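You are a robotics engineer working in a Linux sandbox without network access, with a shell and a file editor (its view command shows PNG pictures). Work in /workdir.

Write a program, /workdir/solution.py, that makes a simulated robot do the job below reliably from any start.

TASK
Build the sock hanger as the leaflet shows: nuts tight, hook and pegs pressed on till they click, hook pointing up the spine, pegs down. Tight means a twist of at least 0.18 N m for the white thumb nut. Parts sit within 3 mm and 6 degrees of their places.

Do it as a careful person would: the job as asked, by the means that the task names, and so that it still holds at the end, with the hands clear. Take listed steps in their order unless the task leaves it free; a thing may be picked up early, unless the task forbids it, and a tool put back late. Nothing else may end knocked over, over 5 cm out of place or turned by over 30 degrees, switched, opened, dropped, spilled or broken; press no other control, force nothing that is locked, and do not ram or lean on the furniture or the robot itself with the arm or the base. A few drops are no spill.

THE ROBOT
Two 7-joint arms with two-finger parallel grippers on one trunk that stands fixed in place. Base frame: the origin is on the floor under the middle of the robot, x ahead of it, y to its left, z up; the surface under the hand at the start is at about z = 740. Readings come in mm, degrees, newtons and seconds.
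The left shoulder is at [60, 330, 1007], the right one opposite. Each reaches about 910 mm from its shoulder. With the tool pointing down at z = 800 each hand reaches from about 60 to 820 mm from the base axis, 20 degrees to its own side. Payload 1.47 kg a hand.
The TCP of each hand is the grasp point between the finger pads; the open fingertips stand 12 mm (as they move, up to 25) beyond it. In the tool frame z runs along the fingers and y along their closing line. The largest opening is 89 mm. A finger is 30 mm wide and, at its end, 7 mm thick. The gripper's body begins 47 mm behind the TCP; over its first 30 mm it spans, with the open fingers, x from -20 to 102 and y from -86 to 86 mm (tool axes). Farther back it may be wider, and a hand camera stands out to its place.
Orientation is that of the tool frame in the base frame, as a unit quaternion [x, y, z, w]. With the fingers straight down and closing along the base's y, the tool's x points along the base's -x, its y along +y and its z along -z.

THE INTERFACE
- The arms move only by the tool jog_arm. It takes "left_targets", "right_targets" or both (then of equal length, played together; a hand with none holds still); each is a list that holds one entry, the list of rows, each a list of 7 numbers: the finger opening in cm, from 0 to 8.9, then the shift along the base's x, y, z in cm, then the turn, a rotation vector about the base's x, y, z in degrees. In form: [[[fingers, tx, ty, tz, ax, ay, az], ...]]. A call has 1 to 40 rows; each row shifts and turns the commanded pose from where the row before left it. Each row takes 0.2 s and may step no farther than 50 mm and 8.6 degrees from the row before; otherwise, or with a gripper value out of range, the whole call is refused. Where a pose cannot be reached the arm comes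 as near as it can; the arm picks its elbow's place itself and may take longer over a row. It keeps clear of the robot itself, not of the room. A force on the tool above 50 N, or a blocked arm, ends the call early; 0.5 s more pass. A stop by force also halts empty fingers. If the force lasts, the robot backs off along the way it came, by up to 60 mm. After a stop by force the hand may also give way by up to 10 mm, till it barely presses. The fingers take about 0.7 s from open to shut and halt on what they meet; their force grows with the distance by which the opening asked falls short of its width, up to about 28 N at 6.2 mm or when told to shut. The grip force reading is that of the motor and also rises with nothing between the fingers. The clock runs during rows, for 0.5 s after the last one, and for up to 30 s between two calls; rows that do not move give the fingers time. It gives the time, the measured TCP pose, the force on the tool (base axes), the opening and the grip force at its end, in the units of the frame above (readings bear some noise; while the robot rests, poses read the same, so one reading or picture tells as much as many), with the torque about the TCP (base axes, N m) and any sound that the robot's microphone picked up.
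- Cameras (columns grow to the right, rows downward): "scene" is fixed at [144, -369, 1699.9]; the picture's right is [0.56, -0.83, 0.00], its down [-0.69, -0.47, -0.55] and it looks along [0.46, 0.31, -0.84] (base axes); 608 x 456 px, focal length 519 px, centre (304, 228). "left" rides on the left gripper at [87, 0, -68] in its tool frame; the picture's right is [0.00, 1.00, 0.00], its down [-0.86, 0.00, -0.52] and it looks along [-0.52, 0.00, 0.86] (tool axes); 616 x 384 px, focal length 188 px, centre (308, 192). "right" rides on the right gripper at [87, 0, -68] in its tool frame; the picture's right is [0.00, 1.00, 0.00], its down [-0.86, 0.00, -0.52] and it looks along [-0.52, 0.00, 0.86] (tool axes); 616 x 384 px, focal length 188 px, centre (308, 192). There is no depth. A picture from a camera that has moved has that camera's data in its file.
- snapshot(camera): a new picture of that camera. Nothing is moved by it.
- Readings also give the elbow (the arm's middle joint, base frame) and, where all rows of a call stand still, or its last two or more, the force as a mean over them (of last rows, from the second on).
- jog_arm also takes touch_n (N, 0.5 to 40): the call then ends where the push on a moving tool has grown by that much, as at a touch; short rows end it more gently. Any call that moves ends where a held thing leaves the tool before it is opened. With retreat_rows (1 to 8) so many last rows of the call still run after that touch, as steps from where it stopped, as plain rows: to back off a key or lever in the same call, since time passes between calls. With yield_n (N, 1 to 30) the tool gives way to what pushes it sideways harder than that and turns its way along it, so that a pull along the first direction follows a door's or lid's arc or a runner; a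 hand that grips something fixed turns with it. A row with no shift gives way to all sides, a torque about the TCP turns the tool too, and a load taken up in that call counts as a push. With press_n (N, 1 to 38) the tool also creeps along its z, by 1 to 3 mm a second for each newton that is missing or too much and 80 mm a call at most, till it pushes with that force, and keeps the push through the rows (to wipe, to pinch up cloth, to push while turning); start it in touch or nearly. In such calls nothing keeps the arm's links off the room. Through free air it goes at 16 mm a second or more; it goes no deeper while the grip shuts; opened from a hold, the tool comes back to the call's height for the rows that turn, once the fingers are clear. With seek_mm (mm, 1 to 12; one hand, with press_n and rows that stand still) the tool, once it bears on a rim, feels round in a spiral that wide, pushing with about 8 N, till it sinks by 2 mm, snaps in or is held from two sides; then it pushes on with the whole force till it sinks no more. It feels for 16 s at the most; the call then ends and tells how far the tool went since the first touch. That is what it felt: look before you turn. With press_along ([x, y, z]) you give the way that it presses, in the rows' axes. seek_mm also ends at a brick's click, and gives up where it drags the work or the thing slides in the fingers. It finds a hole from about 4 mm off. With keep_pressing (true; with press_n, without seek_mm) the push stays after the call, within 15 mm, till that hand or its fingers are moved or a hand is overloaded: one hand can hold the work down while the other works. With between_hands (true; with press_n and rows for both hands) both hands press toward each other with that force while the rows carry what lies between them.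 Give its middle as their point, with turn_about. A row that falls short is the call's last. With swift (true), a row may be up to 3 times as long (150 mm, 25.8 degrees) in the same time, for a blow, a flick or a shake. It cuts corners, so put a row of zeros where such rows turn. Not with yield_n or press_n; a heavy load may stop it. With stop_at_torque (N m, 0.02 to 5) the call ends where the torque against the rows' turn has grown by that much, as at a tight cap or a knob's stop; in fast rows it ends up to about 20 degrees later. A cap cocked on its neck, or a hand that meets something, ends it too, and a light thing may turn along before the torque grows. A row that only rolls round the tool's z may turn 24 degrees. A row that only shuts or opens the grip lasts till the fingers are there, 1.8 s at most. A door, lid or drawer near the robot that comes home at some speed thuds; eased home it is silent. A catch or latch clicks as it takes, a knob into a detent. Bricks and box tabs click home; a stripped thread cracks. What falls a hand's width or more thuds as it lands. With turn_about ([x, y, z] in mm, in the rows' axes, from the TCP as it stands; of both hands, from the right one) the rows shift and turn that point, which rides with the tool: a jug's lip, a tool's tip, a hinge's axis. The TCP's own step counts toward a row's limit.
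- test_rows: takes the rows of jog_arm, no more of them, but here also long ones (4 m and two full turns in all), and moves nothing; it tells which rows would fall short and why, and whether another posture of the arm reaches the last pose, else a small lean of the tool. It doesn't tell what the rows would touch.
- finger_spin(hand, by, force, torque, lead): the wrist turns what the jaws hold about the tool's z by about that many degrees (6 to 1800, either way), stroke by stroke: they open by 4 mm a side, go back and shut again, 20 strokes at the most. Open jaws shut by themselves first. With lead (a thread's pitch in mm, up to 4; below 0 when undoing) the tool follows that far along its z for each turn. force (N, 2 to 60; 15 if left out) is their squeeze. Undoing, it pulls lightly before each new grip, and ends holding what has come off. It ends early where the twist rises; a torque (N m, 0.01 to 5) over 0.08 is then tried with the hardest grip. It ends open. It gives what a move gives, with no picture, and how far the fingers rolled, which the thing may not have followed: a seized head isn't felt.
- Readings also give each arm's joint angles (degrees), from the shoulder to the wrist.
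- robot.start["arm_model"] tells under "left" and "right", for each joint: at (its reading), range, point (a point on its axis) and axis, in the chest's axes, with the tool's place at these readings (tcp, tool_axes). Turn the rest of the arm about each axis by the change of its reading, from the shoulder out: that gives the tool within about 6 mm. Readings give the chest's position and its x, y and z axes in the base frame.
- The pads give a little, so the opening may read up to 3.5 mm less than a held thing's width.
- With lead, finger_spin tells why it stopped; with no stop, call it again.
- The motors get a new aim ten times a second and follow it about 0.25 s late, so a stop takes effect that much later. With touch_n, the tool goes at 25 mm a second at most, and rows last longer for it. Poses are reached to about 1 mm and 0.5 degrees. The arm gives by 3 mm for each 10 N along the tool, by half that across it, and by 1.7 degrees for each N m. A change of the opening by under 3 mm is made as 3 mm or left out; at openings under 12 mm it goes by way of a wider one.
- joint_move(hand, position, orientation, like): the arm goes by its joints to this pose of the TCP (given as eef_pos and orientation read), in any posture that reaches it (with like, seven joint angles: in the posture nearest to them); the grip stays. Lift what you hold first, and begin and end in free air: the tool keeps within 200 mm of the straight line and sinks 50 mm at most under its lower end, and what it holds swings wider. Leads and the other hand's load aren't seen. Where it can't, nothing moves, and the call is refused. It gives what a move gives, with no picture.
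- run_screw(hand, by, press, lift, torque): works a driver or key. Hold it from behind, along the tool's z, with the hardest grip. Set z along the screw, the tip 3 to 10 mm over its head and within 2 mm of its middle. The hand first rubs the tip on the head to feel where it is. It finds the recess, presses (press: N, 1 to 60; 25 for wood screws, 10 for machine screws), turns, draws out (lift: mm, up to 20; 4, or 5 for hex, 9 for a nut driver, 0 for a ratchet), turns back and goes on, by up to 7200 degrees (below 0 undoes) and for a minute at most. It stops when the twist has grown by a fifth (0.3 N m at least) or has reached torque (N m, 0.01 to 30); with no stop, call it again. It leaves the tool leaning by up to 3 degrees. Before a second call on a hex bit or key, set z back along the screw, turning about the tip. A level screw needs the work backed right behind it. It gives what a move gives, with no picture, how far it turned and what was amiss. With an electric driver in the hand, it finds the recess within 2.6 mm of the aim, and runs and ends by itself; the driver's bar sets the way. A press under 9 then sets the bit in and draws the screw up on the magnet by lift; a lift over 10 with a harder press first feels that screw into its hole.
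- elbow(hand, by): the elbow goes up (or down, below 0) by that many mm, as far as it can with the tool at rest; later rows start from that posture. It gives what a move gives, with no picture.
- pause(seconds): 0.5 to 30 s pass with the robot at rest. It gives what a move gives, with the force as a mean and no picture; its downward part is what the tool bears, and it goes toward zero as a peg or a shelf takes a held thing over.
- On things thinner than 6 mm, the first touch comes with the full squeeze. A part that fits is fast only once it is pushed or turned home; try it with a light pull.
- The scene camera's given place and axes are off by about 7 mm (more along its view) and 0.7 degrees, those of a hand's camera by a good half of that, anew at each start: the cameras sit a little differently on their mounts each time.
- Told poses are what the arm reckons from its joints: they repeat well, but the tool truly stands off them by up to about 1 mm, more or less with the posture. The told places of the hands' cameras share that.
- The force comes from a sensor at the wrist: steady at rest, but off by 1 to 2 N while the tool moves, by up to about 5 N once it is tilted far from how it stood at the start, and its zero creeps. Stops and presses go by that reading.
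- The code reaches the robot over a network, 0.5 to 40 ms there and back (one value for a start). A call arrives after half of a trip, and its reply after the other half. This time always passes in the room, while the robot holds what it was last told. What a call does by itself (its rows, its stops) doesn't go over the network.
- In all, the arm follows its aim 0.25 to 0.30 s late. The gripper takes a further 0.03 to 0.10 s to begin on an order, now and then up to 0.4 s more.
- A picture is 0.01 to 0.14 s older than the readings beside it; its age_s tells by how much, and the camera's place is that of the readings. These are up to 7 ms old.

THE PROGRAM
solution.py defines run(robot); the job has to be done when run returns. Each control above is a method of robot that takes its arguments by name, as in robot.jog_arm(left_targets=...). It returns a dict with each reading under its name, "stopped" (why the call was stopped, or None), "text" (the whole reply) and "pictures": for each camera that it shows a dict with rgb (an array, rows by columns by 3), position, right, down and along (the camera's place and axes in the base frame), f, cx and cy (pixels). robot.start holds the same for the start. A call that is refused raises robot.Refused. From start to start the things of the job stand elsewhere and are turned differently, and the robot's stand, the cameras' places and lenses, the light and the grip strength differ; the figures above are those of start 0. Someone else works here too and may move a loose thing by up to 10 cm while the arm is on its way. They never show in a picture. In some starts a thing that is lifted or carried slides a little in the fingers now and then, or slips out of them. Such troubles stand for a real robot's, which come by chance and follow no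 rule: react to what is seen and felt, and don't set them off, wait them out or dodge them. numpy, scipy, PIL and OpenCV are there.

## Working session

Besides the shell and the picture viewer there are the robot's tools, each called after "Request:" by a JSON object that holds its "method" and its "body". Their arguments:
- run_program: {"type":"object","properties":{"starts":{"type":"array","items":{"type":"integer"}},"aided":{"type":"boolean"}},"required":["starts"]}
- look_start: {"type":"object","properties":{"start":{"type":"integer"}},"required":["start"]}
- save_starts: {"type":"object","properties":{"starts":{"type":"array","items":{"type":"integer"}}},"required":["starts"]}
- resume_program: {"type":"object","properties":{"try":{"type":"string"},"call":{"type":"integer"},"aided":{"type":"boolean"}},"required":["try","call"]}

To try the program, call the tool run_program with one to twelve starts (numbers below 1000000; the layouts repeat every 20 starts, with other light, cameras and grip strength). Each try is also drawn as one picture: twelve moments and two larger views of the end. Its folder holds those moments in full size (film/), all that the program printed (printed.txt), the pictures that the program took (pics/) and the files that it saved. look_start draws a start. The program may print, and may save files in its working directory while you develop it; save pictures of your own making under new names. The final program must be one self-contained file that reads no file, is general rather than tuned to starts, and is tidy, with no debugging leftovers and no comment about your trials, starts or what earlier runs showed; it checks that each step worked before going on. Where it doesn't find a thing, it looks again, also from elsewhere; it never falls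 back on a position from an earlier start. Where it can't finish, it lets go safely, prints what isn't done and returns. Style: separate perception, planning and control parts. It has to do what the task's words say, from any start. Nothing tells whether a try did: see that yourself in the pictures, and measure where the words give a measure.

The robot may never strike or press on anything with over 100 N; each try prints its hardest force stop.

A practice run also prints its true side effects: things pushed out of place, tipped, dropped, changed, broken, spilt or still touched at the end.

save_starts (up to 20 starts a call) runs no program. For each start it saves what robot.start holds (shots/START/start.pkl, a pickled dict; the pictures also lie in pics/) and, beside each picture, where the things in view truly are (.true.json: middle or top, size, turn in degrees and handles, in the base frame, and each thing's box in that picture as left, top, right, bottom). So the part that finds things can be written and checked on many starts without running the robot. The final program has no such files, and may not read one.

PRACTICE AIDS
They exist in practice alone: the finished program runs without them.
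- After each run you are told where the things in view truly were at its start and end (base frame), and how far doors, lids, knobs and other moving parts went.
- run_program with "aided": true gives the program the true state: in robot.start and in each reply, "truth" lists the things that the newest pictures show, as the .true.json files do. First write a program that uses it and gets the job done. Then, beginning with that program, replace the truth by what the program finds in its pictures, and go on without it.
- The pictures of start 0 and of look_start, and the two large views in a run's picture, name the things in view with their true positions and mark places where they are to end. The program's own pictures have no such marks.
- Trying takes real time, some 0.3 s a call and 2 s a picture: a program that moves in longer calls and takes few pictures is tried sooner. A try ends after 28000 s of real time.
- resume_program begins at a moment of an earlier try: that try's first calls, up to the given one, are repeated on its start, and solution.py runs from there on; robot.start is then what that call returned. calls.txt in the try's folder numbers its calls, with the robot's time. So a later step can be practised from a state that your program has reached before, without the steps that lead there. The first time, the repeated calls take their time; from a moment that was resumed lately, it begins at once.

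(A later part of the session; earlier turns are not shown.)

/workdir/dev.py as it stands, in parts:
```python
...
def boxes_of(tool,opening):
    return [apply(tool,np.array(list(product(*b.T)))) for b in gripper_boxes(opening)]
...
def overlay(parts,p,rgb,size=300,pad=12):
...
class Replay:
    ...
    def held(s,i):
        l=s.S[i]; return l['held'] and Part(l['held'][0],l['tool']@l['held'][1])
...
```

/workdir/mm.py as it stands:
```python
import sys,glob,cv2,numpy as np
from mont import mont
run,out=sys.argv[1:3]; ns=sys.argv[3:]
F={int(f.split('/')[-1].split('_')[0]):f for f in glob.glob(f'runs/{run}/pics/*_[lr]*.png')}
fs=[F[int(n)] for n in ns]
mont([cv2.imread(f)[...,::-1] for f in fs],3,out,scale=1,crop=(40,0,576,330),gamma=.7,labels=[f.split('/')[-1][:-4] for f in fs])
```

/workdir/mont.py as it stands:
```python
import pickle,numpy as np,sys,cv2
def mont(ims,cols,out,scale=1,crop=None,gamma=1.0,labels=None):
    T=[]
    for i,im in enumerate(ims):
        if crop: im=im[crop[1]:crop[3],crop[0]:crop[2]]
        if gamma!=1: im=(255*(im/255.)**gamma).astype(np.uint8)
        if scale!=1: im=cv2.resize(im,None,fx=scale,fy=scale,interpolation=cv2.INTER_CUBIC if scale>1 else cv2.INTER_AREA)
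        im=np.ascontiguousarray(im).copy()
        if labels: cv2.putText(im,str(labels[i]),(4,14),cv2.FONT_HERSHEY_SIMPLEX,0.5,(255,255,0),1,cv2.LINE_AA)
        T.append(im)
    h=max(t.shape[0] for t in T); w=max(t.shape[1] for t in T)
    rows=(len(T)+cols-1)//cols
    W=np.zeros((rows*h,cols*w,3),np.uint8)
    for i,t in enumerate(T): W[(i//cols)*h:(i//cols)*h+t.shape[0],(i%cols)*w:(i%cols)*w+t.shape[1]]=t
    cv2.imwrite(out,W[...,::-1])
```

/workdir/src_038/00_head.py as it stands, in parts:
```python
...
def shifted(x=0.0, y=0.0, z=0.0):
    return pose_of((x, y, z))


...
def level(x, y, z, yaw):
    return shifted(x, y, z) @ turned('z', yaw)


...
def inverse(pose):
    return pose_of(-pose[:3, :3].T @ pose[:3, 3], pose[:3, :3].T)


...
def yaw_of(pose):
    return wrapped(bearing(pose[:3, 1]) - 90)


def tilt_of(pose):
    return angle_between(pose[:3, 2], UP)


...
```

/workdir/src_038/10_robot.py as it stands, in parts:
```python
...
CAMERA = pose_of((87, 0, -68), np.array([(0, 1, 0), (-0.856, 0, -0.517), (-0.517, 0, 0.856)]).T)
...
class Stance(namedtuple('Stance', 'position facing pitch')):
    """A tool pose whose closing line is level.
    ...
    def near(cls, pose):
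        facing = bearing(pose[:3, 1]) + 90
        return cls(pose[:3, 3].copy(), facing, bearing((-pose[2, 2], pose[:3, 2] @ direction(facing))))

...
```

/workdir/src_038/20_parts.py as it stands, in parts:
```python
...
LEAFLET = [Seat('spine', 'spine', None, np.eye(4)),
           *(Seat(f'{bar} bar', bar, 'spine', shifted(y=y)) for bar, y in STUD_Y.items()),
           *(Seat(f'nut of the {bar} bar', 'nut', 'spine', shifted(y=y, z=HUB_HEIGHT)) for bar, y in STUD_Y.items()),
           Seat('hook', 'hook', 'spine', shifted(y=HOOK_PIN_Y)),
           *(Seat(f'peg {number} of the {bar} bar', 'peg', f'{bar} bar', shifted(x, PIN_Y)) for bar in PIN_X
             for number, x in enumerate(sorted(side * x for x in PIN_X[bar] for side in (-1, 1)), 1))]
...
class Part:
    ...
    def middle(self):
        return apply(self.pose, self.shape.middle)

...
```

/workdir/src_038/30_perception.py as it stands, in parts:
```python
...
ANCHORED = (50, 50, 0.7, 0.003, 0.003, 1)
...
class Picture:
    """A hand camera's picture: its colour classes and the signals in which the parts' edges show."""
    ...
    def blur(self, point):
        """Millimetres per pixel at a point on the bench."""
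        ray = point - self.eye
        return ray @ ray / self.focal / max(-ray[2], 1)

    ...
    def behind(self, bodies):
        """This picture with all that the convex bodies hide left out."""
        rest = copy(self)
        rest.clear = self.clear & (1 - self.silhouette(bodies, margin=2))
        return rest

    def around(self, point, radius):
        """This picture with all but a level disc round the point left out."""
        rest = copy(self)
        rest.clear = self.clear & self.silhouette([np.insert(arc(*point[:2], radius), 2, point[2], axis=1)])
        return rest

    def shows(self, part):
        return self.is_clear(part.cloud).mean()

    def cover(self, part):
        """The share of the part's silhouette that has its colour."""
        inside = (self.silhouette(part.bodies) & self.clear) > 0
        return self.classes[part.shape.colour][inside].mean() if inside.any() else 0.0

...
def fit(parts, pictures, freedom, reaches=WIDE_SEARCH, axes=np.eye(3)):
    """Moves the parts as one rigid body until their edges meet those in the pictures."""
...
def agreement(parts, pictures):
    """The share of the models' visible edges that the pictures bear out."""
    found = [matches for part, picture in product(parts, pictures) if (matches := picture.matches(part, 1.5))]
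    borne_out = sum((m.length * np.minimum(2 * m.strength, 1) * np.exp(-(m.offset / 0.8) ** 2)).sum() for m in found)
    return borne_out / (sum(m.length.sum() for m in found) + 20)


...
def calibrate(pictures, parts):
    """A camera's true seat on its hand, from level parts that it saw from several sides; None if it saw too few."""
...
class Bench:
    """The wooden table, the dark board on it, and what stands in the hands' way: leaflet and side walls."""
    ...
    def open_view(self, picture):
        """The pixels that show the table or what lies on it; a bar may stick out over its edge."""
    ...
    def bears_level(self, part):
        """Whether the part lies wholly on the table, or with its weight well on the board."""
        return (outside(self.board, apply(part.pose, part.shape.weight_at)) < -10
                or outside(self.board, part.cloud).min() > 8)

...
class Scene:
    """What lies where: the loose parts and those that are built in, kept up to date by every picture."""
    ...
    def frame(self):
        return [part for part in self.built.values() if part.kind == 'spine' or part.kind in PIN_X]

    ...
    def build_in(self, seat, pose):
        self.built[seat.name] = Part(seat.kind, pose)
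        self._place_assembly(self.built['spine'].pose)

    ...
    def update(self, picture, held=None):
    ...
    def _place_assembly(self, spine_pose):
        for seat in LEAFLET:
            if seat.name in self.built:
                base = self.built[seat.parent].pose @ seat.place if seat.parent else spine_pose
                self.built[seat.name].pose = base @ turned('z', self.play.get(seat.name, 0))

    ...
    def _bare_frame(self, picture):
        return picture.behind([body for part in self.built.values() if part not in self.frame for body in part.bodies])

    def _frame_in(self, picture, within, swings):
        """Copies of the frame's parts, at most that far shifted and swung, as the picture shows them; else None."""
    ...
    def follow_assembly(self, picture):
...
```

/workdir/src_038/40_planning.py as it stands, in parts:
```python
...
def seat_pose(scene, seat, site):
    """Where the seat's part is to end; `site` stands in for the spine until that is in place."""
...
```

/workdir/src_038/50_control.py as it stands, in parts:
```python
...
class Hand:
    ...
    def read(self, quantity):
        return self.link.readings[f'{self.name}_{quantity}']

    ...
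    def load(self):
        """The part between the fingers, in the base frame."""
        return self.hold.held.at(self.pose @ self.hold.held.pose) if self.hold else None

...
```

View /workdir/v/a.png

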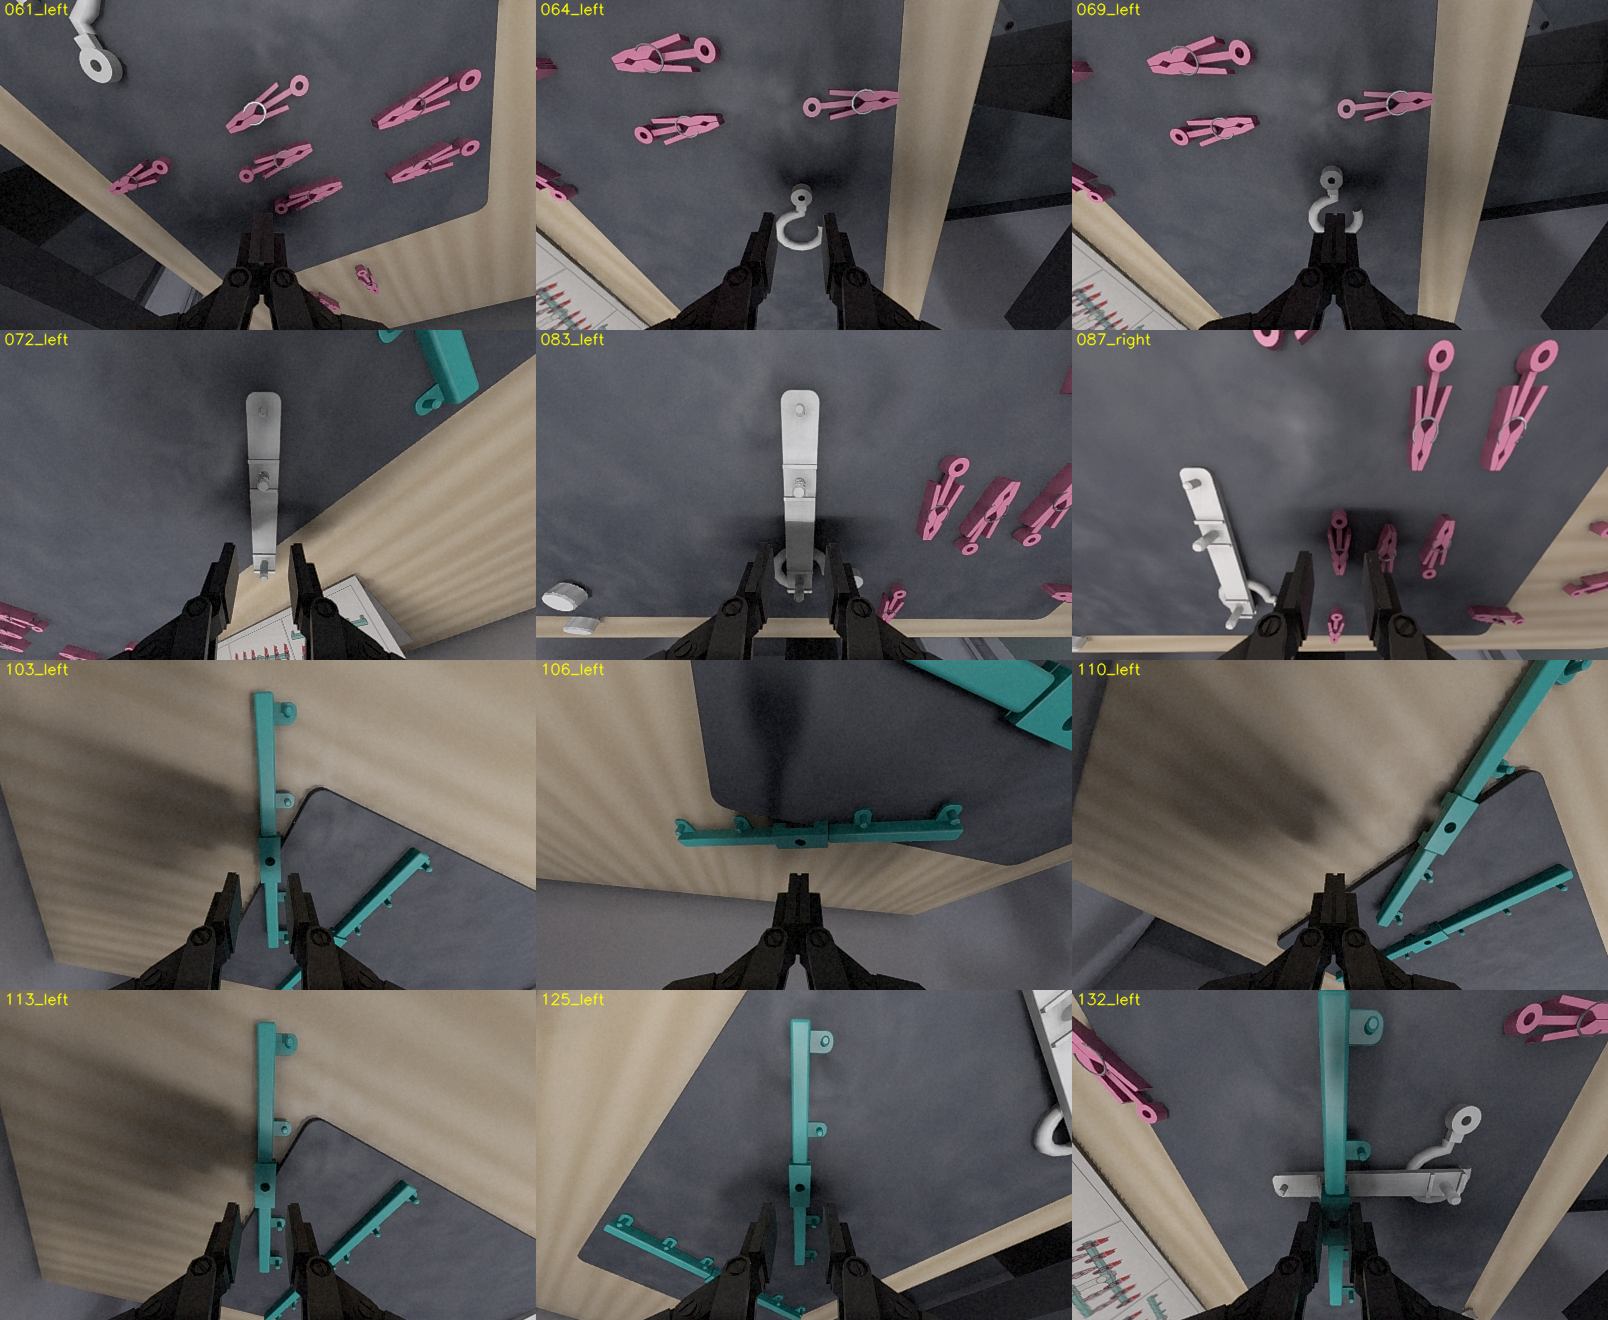

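View /workdir/v/b.png

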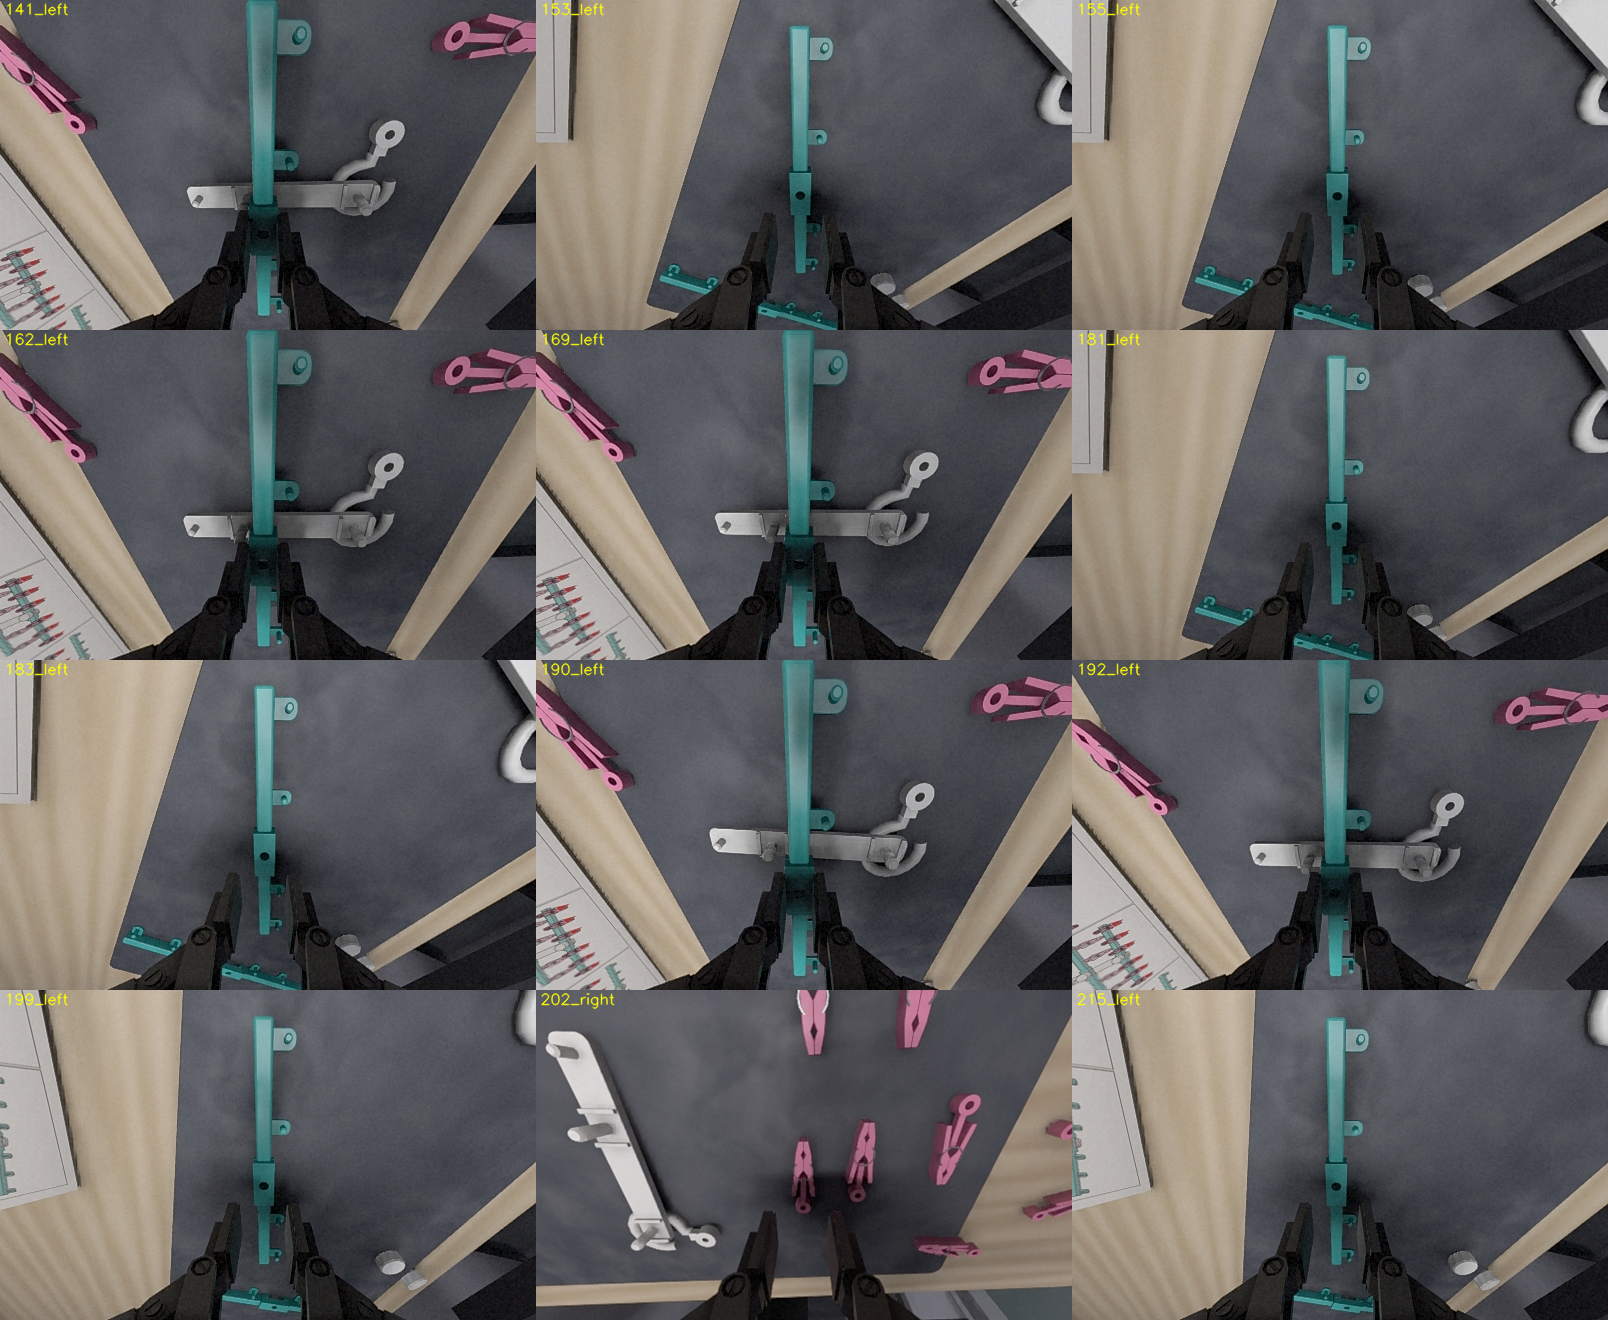

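View /workdir/v/c.png

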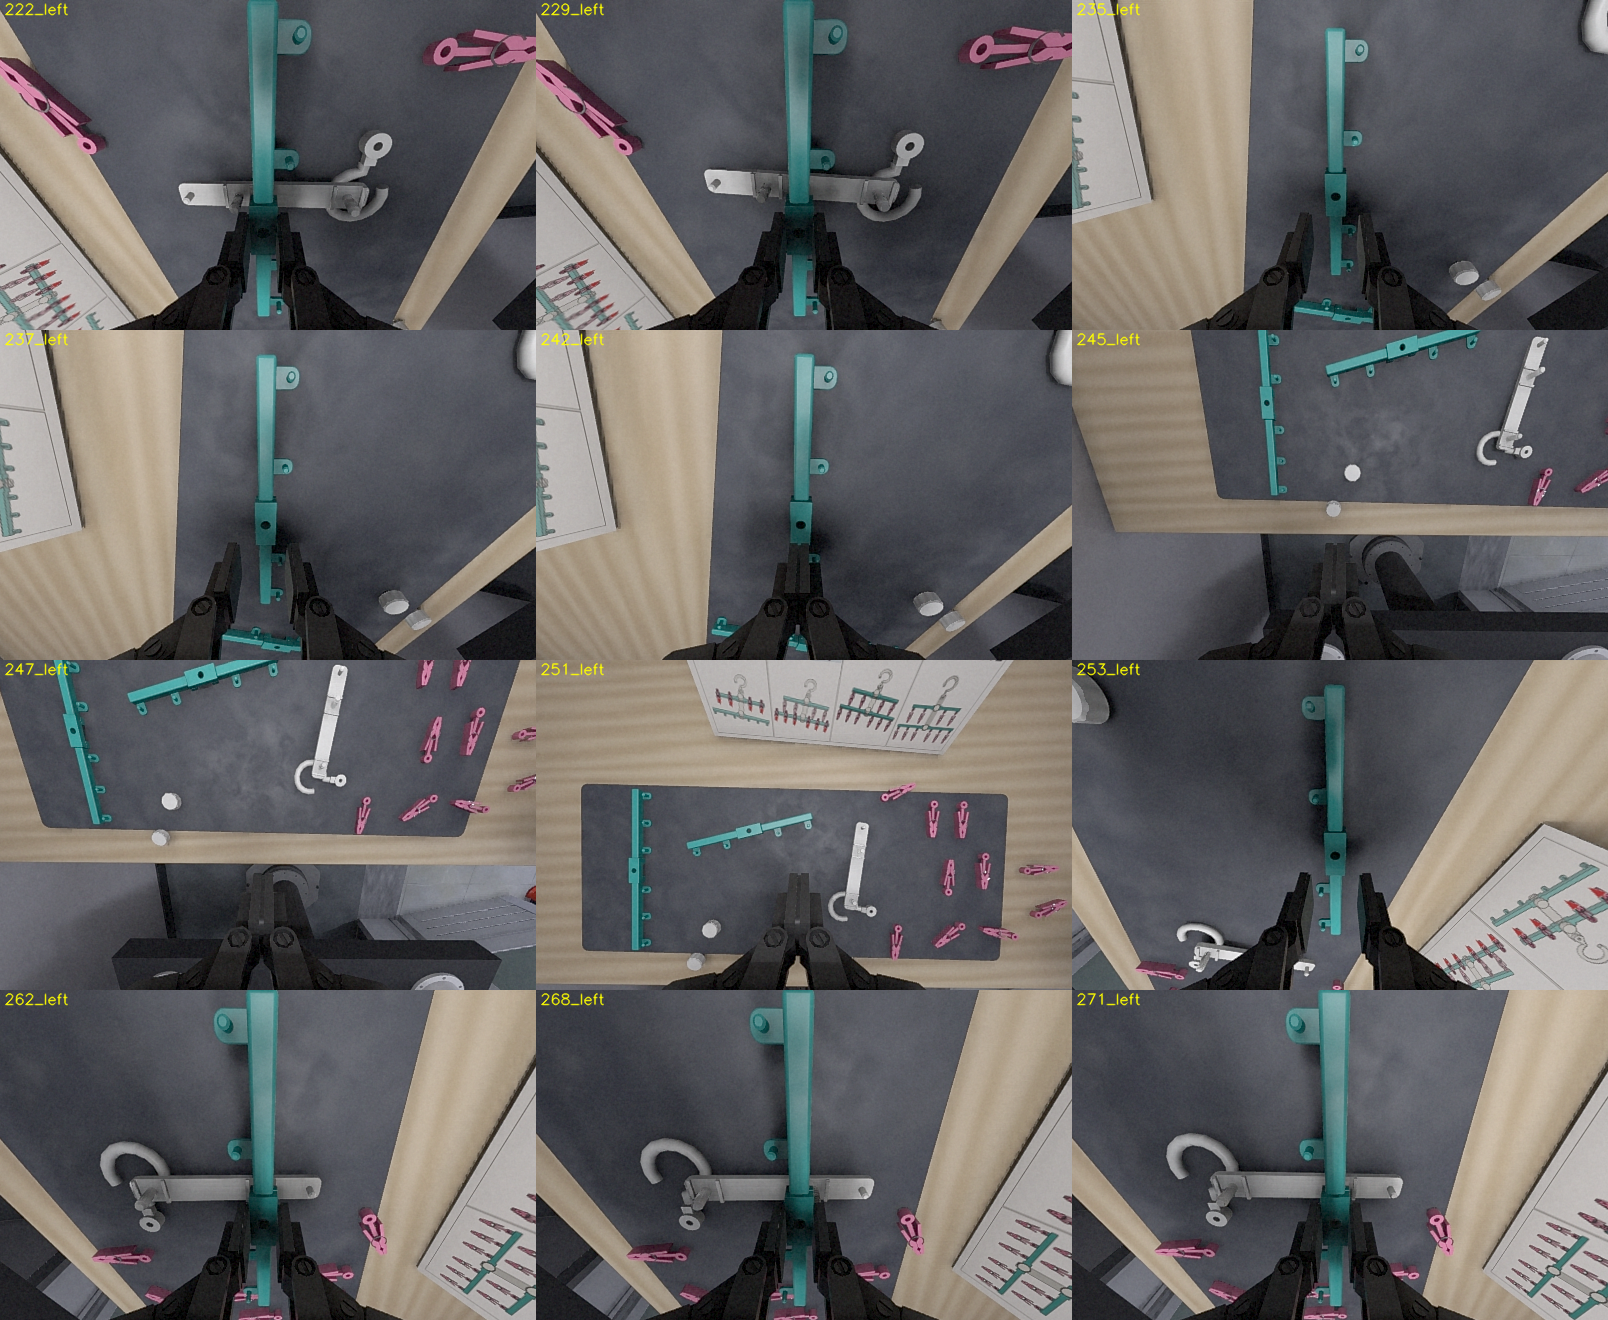

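View /workdir/v/d.png

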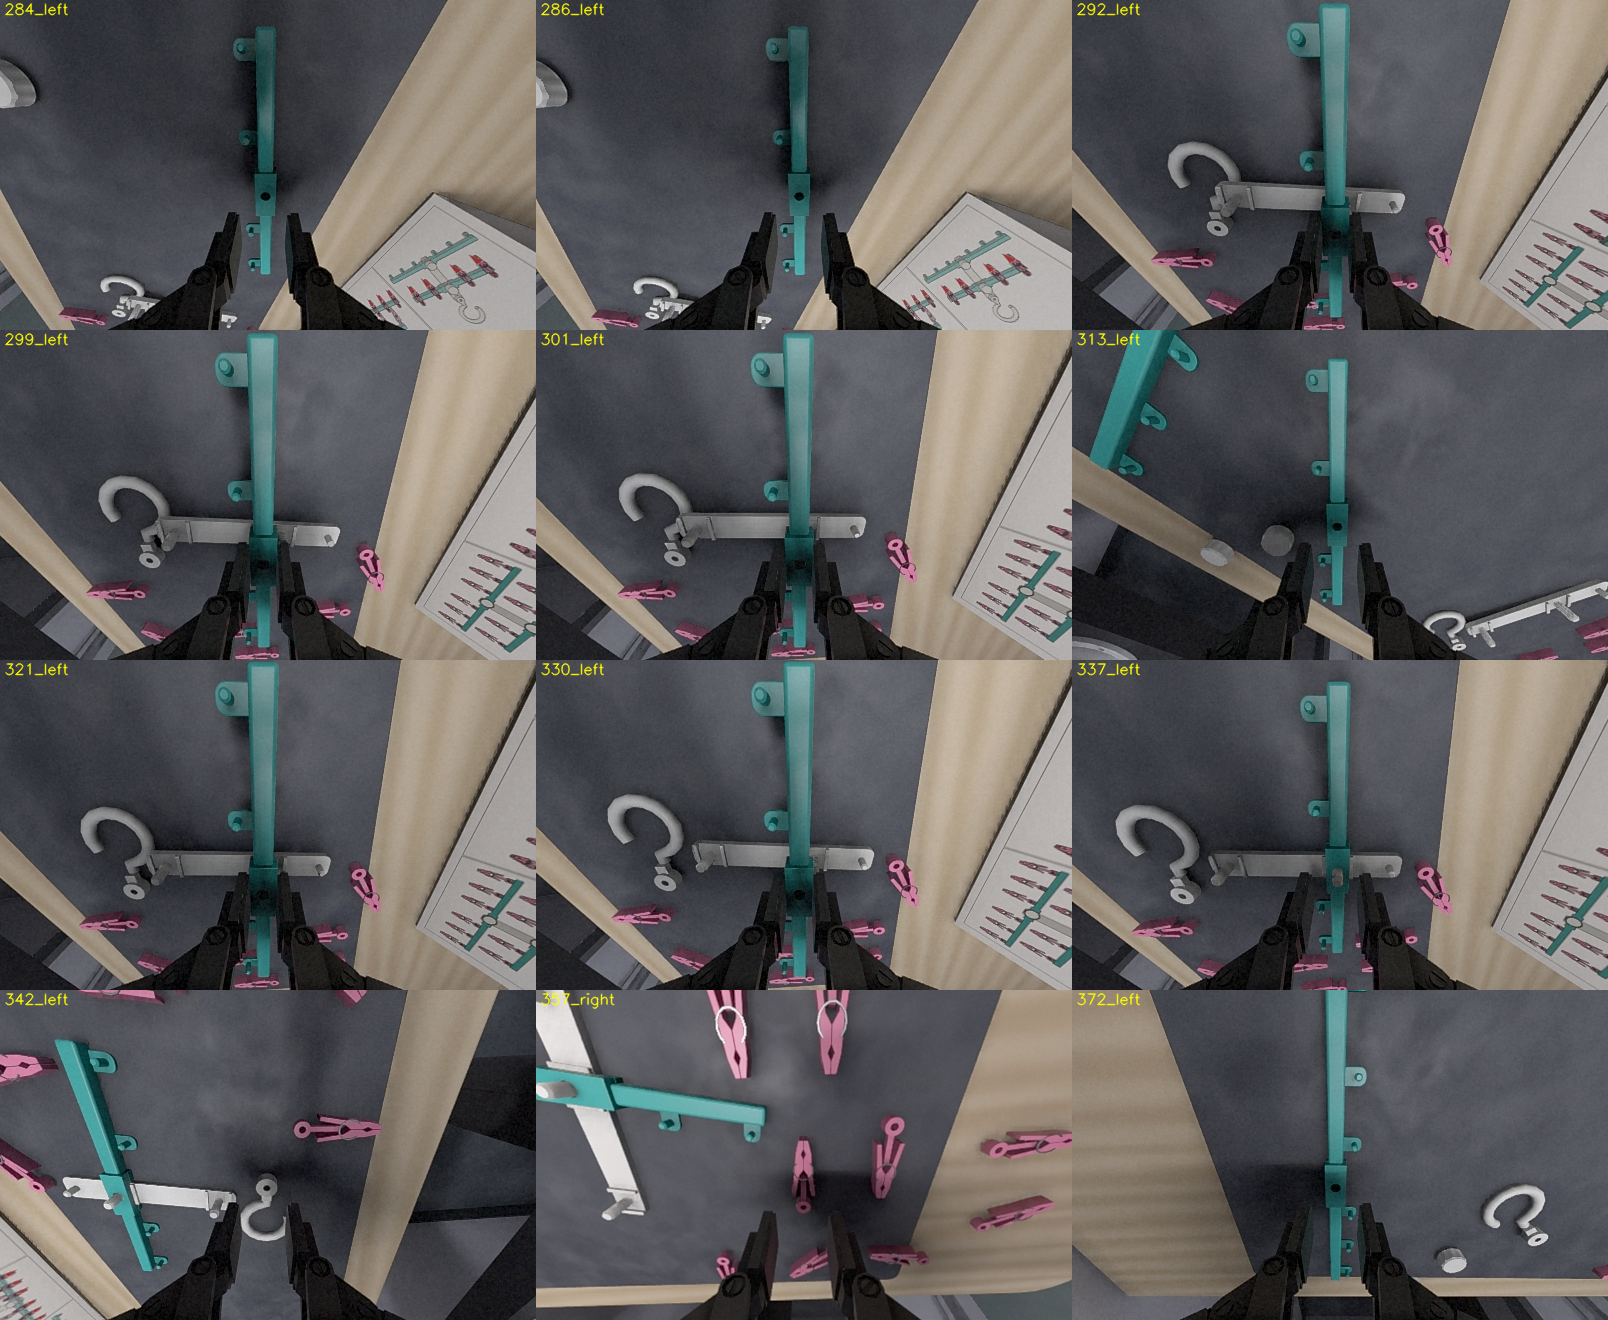

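```bash
cd /workdir && cat > off.py <<'E'
"""offline access to the pictures of an unaided run"""
import json,os
exec(open('/workdir/dev.py').read())
class Off:
    def __init__(s,run,board_z=750.):
        s.d=f'runs/{run}'
        s.F={int(f.split('/')[-1].split('_')[0]):f for f in glob.glob(s.d+'/pics/*_[lr]*.png') if '/000_' not in f}
        s.N=sorted(s.F); s.mount={'left':np.zeros(6),'right':np.zeros(6)}
        cache=s.d+'/mounts.pkl'
        if os.path.exists(cache): s.mount=pickle.load(open(cache,'rb'))
        else:
            sc=s.survey(board_z)
            for k in (8,12):
                P=[s.pic(n) for n in s.N[k:k+4]]
                T=[q for q in sc.loose if q.kind!='nut' and sc.bench.bears_level(q)]
                m=calibrate(P,T)
                if m is not None: s.mount[s.hand(s.N[k])]=m
            pickle.dump(s.mount,open(cache,'wb'))
        s.scene0=s.survey(board_z); s.bench=s.scene0.bench
    def survey(s,z):
        P=[s.pic(n) for n in s.N[:8]]; sc=Scene(Bench(P,z))
        for p in P: sc.update(p)
        return sc
    def hand(s,n): return s.F[n].split('_')[-1][:-4]
    def rgb(s,n): return cv2.imread(s.F[n])[...,::-1]
    def shot(s,n): return dict({k:(np.array(v) if isinstance(v,list) else v) for k,v in json.load(open(s.F[n][:-3]+'json')).items()},rgb=s.rgb(n))
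    def tool(s,n): return Picture(s.shot(n),np.zeros(6),[]).told@inverse(CAMERA)
    def pic(s,n,opening=0):
        return Picture(s.shot(n),s.mount[s.hand(n)],boxes_of(s.tool(n),opening)[:8])
    def scene(s,pose,count):
        sc=Scene(s.bench)
        for seat in LEAFLET[:count]: sc.build_in(seat,pose)
        return sc
def show(q): return f"<{q.kind} {q.middle.round(1)} y{yaw_of(q.pose):.0f} t{tilt_of(q.pose):.0f} b{q.blur:.1f}>"
E
cat > t118.py <<'E'
exec(open('off.py').read())
o=Off('038_start118'); print(o.mount, o.bench.ahead)
sc=o.scene(level(560,0,750,o.bench.ahead-90),13)
for n in (620,631,637,637): 
    sc.follow_assembly(o.pic(n,32)); q=sc.built['spine'].pose; print(n,q[:3,3],yaw_of(q),sc.play)
ims=[]
for n,k in ((637,13),(652,13),(668,13),(683,13),(698,13),(714,13),(811,14),(836,14),(857,14),(590,12),(565,11)):
    while len(sc.built)<k: sc.build_in(LEAFLET[len(sc.built)],None)
    while len(sc.built)>k: sc.built.pop(LEAFLET[len(sc.built)-1].name)
    p=o.pic(n,19); seat=LEAFLET[k]
    pose=seat_pose(sc,seat,None); held=Part('peg',shifted(z=23.5)@pose)
    sc.follow_assembly(p.behind(held.bodies))
    pb=p.behind(held.bodies)
    parent=sc.built[seat.parent]; c=[copy(parent)]
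    view=sc._bare_frame(pb).around(pose[:3,3],100); fit(c,[view],ANCHORED)
    print(n,seat.name,'agr %.2f'%agreement(c,[view]),c[0].pose[:3,3]-parent.pose[:3,3],sc.built['spine'].pose[:3,3],sc.play)
    ims.append(overlay(c,view,o.rgb(n),size=500))
mont(ims,3,'v/a.png')
E
python3 t118.py
```

```text
{'left': array([ 1.66,  1.11, -4.68, -0.01, -0.  , -0.  ]), 'right': array([-1.54, -0.93,  2.52, -0.  , -0.  ,  0.  ])} -2.504477834008867e-06
620 [560.   0. 750.] -90.00000250447782 {}
631 [560.   0. 750.] -90.00000250447782 {}
637 [559.07   6.98 750.  ] -87.63212697683787 {'long bar': np.float64(-0.00566227092346594)}
637 [559.03   7.12 750.  ] -87.60653868462325 {'long bar': np.float64(-0.03033847000131118)}
637 peg 4 of the long bar agr 0.76 [-0.24 -0.31 -0.61] [559.02   7.18 750.  ] {'long bar': np.float64(-0.06029164364082362)}
652 peg 4 of the long bar agr 0.77 [-0.15 -0.28 -0.41] [559.14   7.23 750.  ] {'long bar': np.float64(-0.09220308519343234)}
668 peg 4 of the long bar agr 0.77 [-0.19 -0.37 -0.48] [559.15   7.11 750.  ] {'long bar': np.float64(-0.10783275085492505)}
683 peg 4 of the long bar agr 0.76 [-0.15 -0.31 -0.43] [559.11   7.38 750.  ] {'long bar': np.float64(-0.14014430883321438)}
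698 peg 4 of the long bar agr 0.77 [-0.28 -0.28 -0.61] [558.9    7.33 750.  ] {'long bar': np.float64(-0.15353236982736007)}
714 peg 4 of the long bar agr 0.77 [-0.05 -0.19 -0.24] [558.99   7.33 750.  ] {'long bar': np.float64(-0.15431051217098002)}
811 peg 5 of the long bar agr 0.68 [-0.37  0.4  -0.58] [557.95   6.68 750.  ] {'long bar': np.float64(-0.15273700649976263)}
836 peg 5 of the long bar agr 0.06 [-0.69 -0.27  0.02] [557.95   6.68 750.  ] {'long bar': np.float64(-0.15273700649976263)}
857 peg 5 of the long bar agr 0.06 [-1.36 -0.13 -0.01] [557.95   6.68 750.  ] {'long bar': np.float64(-0.15273700649976263)}
590 peg 3 of the long bar agr 0.72 [ 0.55  0.64 -0.08] [558.53   6.82 750.  ] {'long bar': np.float64(0.11414199770024425)}
565 peg 2 of the long bar agr 0.00 [0. 0. 0.] [558.53   6.82 750.  ] {'long bar': np.float64(0.11414199770024425)}
```

```bash
cd /workdir && python3 mm.py 038_start118 v/b.png 590 601 605 607 609 616 620 698 705 707 742 748
```

```text
(no output)
```

View /workdir/v/b.png

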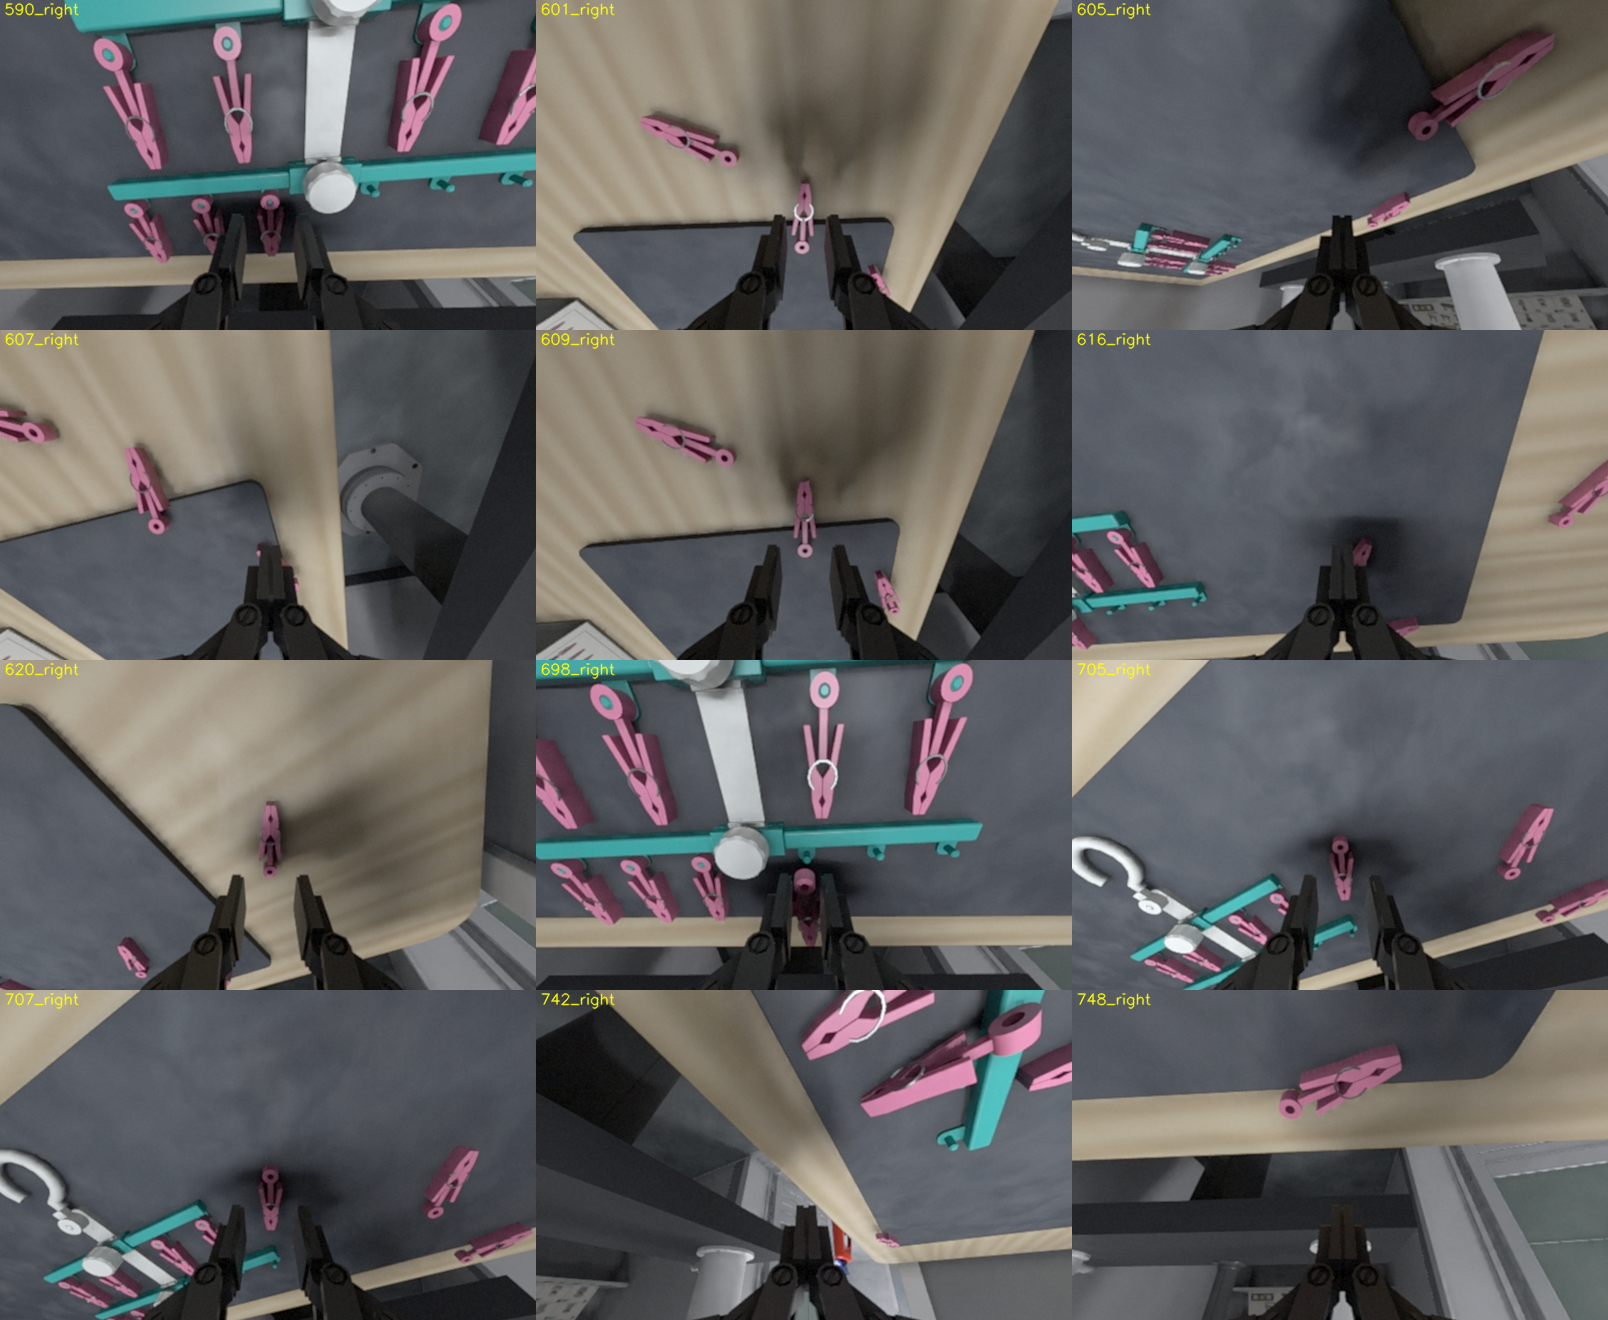

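View /workdir/v/a.png

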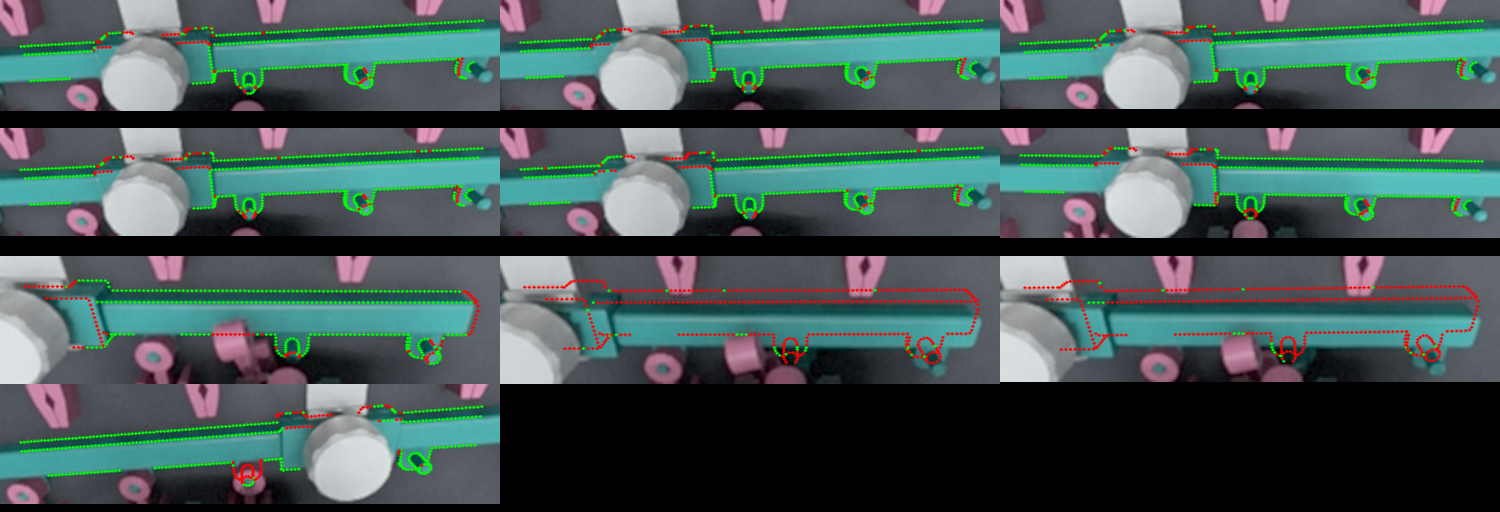

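```bash
cd /workdir && cat > t118.py <<'E'
exec(open('off.py').read())
o=Off('038_start118')
sc=o.scene(level(559,7,750,-87.6),13)
for n,k in ((583,12),(637,13),(652,13),(668,13),(683,13),(698,13),(714,13),(811,14),(836,14),(857,14)):
    while len(sc.built)<k: sc.build_in(LEAFLET[len(sc.built)],None)
    while len(sc.built)>k: sc.built.pop(LEAFLET[len(sc.built)-1].name)
    p=o.pic(n,19); seat=LEAFLET[k]; tool=o.tool(n)
    pose=seat_pose(sc,seat,None); held=Part('peg',shifted(z=23.5)@pose)
    view=p.behind(held.bodies); view.clear&=sc.bench.open_view(p)
    print(n,'tool',tool[:3,3].round(1),round(Stance.near(tool).facing,1),'shows',[round(view.shows(q),2) for q in sc.frame],'blur %.2f'%p.blur(sc.frame[0].middle))
    for start in (level(559,7,750,-87.6),level(559,7,750,-90.5),level(554,7,750,-90.5)):
        sc._place_assembly(start); bare=sc._bare_frame(view); out=[]
        for within,sw in ((0,[0]),(20,range(-8,9,2))):
            t=sc._frame_in(bare,within,sw)
            out.append(None if t is None else (t[0].pose[:2,3].round(1),round(yaw_of(t[0].pose),1),round(agreement(t,[bare]),2),[round(bare.cover(q),2) for q in t],[round(bare.shows(q),2) for q in t]))
        print('    ',out)
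    sc._place_assembly(level(559,7,750,-87.6))
E
python3 t118.py | sed 's/np.float64//g'
```

```text
583 tool [466.8  39.8 802.7] -0.7 shows [(0.59), (0.47), (1.0)] blur 0.62
     [None, (array([557. ,   2.3]), -90.6, (0.54), [(0.91), (0.83), (0.95)], [(0.24), (0.34), (0.81)])]
     [None, (array([557. ,   2.3]), -90.6, (0.53), [(0.91), (0.87), (0.93)], [(0.24), (0.35), (0.82)])]
     [None, (array([555.8,   2. ]), -91.2, (0.39), [(0.93), (0.91), (0.93)], [(0.23), (0.39), (0.85)])]
637 tool [466.3 -33.  800.8] -1.0 shows [(0.58), (0.41), (1.0)] blur 0.63
     [(array([559. ,   7.1]), -87.6, (0.53), [(0.91), (0.99), (0.95)], [(0.27), (0.19), (0.76)]), (array([559. ,   7.2]), -87.6, (0.53), [(0.91), (0.99), (0.95)], [(0.26), (0.2), (0.76)])]
     [None, (array([558.9,   7.3]), -87.6, (0.5), [(0.9), (0.94), (0.94)], [(0.29), (0.19), (0.72)])]
     [None, None]
652 tool [466.8 -32.9 801. ] -0.5 shows [(0.59), (0.43), (1.0)] blur 0.63
     [(array([559.1,   7.1]), -87.6, (0.57), [(0.91), (1.0), (0.95)], [(0.26), (0.2), (0.76)]), (array([559.1,   7.2]), -87.6, (0.57), [(0.91), (1.0), (0.95)], [(0.26), (0.2), (0.76)])]
     [None, (array([558.8,   7.3]), -87.4, (0.43), [(0.89), (0.93), (0.95)], [(0.3), (0.2), (0.71)])]
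     [None, None]
668 tool [465.7 -31.7 801.1] -0.6 shows [(0.58), (0.41), (1.0)] blur 0.63
     [(array([559.1,   7. ]), -87.6, (0.57), [(0.91), (1.0), (0.96)], [(0.26), (0.19), (0.76)]), (array([559.1,   7.1]), -87.6, (0.57), [(0.91), (0.99), (0.96)], [(0.26), (0.19), (0.76)])]
     [None, (array([558.9,   7. ]), -87.7, (0.48), [(0.9), (0.94), (0.95)], [(0.29), (0.19), (0.72)])]
     [None, None]
683 tool [466.6 -31.5 800.3] -0.4 shows [(0.58), (0.42), (1.0)] blur 0.62
     [(array([559.1,   7.3]), -87.6, (0.56), [(0.92), (1.0), (0.95)], [(0.26), (0.19), (0.76)]), (array([559.1,   7.3]), -87.6, (0.56), [(0.91), (1.0), (0.95)], [(0.26), (0.2), (0.76)])]
     [None, (array([558.8,   7.5]), -87.4, (0.45), [(0.91), (0.92), (0.95)], [(0.29), (0.19), (0.71)])]
     [None, None]
698 tool [466.3 -32.  799.6] -0.4 shows [(0.58), (0.42), (1.0)] blur 0.62
     [(array([558.9,   7.2]), -87.6, (0.53), [(0.91), (0.99), (0.95)], [(0.26), (0.2), (0.75)]), (array([558.9,   7.2]), -87.6, (0.53), [(0.91), (0.99), (0.95)], [(0.26), (0.2), (0.75)])]
     [None, (array([558.6,   7.3]), -87.4, (0.43), [(0.89), (0.94), (0.94)], [(0.3), (0.19), (0.71)])]
     [None, None]
714 tool [470.5 -33.7 799.7] 3.3 shows [(0.6), (0.56), (1.0)] blur 0.60
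     [(array([559. ,   7.2]), -87.6, (0.55), [(0.91), (0.99), (0.95)], [(0.26), (0.33), (0.77)]), (array([559. ,   7.2]), -87.6, (0.55), [(0.92), (0.99), (0.96)], [(0.26), (0.33), (0.76)])]
     [None, (array([558.5,   7.4]), -87.3, (0.42), [(0.9), (0.94), (0.95)], [(0.29), (0.35), (0.71)])]
     [None, None]
811 tool [468.8 -79.4 799.9] 1.8 shows [(0.58), (0.34), (0.91)] blur 0.90
     [(array([558. ,   6.6]), -88.5, (0.45), [(0.79), (0.93), (0.95)], [(0.31), (0.19), (0.61)]), (array([557.9,   6.6]), -88.5, (0.46), [(0.79), (0.93), (0.95)], [(0.31), (0.19), (0.61)])]
     [None, (array([557.9,   6.7]), -88.5, (0.42), [(0.78), (0.94), (0.92)], [(0.33), (0.21), (0.62)])]
     [None, None]
836 tool [469.3 -80.3 800.1] 1.6 shows [(0.59), (0.39), (0.91)] blur 0.91
     [None, None]
     [None, None]
     [None, (array([553.3,   3.9]), -89.1, (0.4), [(0.73), (0.91), (0.88)], [(0.36), (0.28), (0.62)])]
857 tool [468.  -79.8 799.6] 1.5 shows [(0.57), (0.31), (0.9)] blur 0.90
     [None, None]
     [None, None]
     [None, (array([553.1,   4. ]), -89.0, (0.4), [(0.74), (0.9), (0.89)], [(0.36), (0.28), (0.62)])]
```

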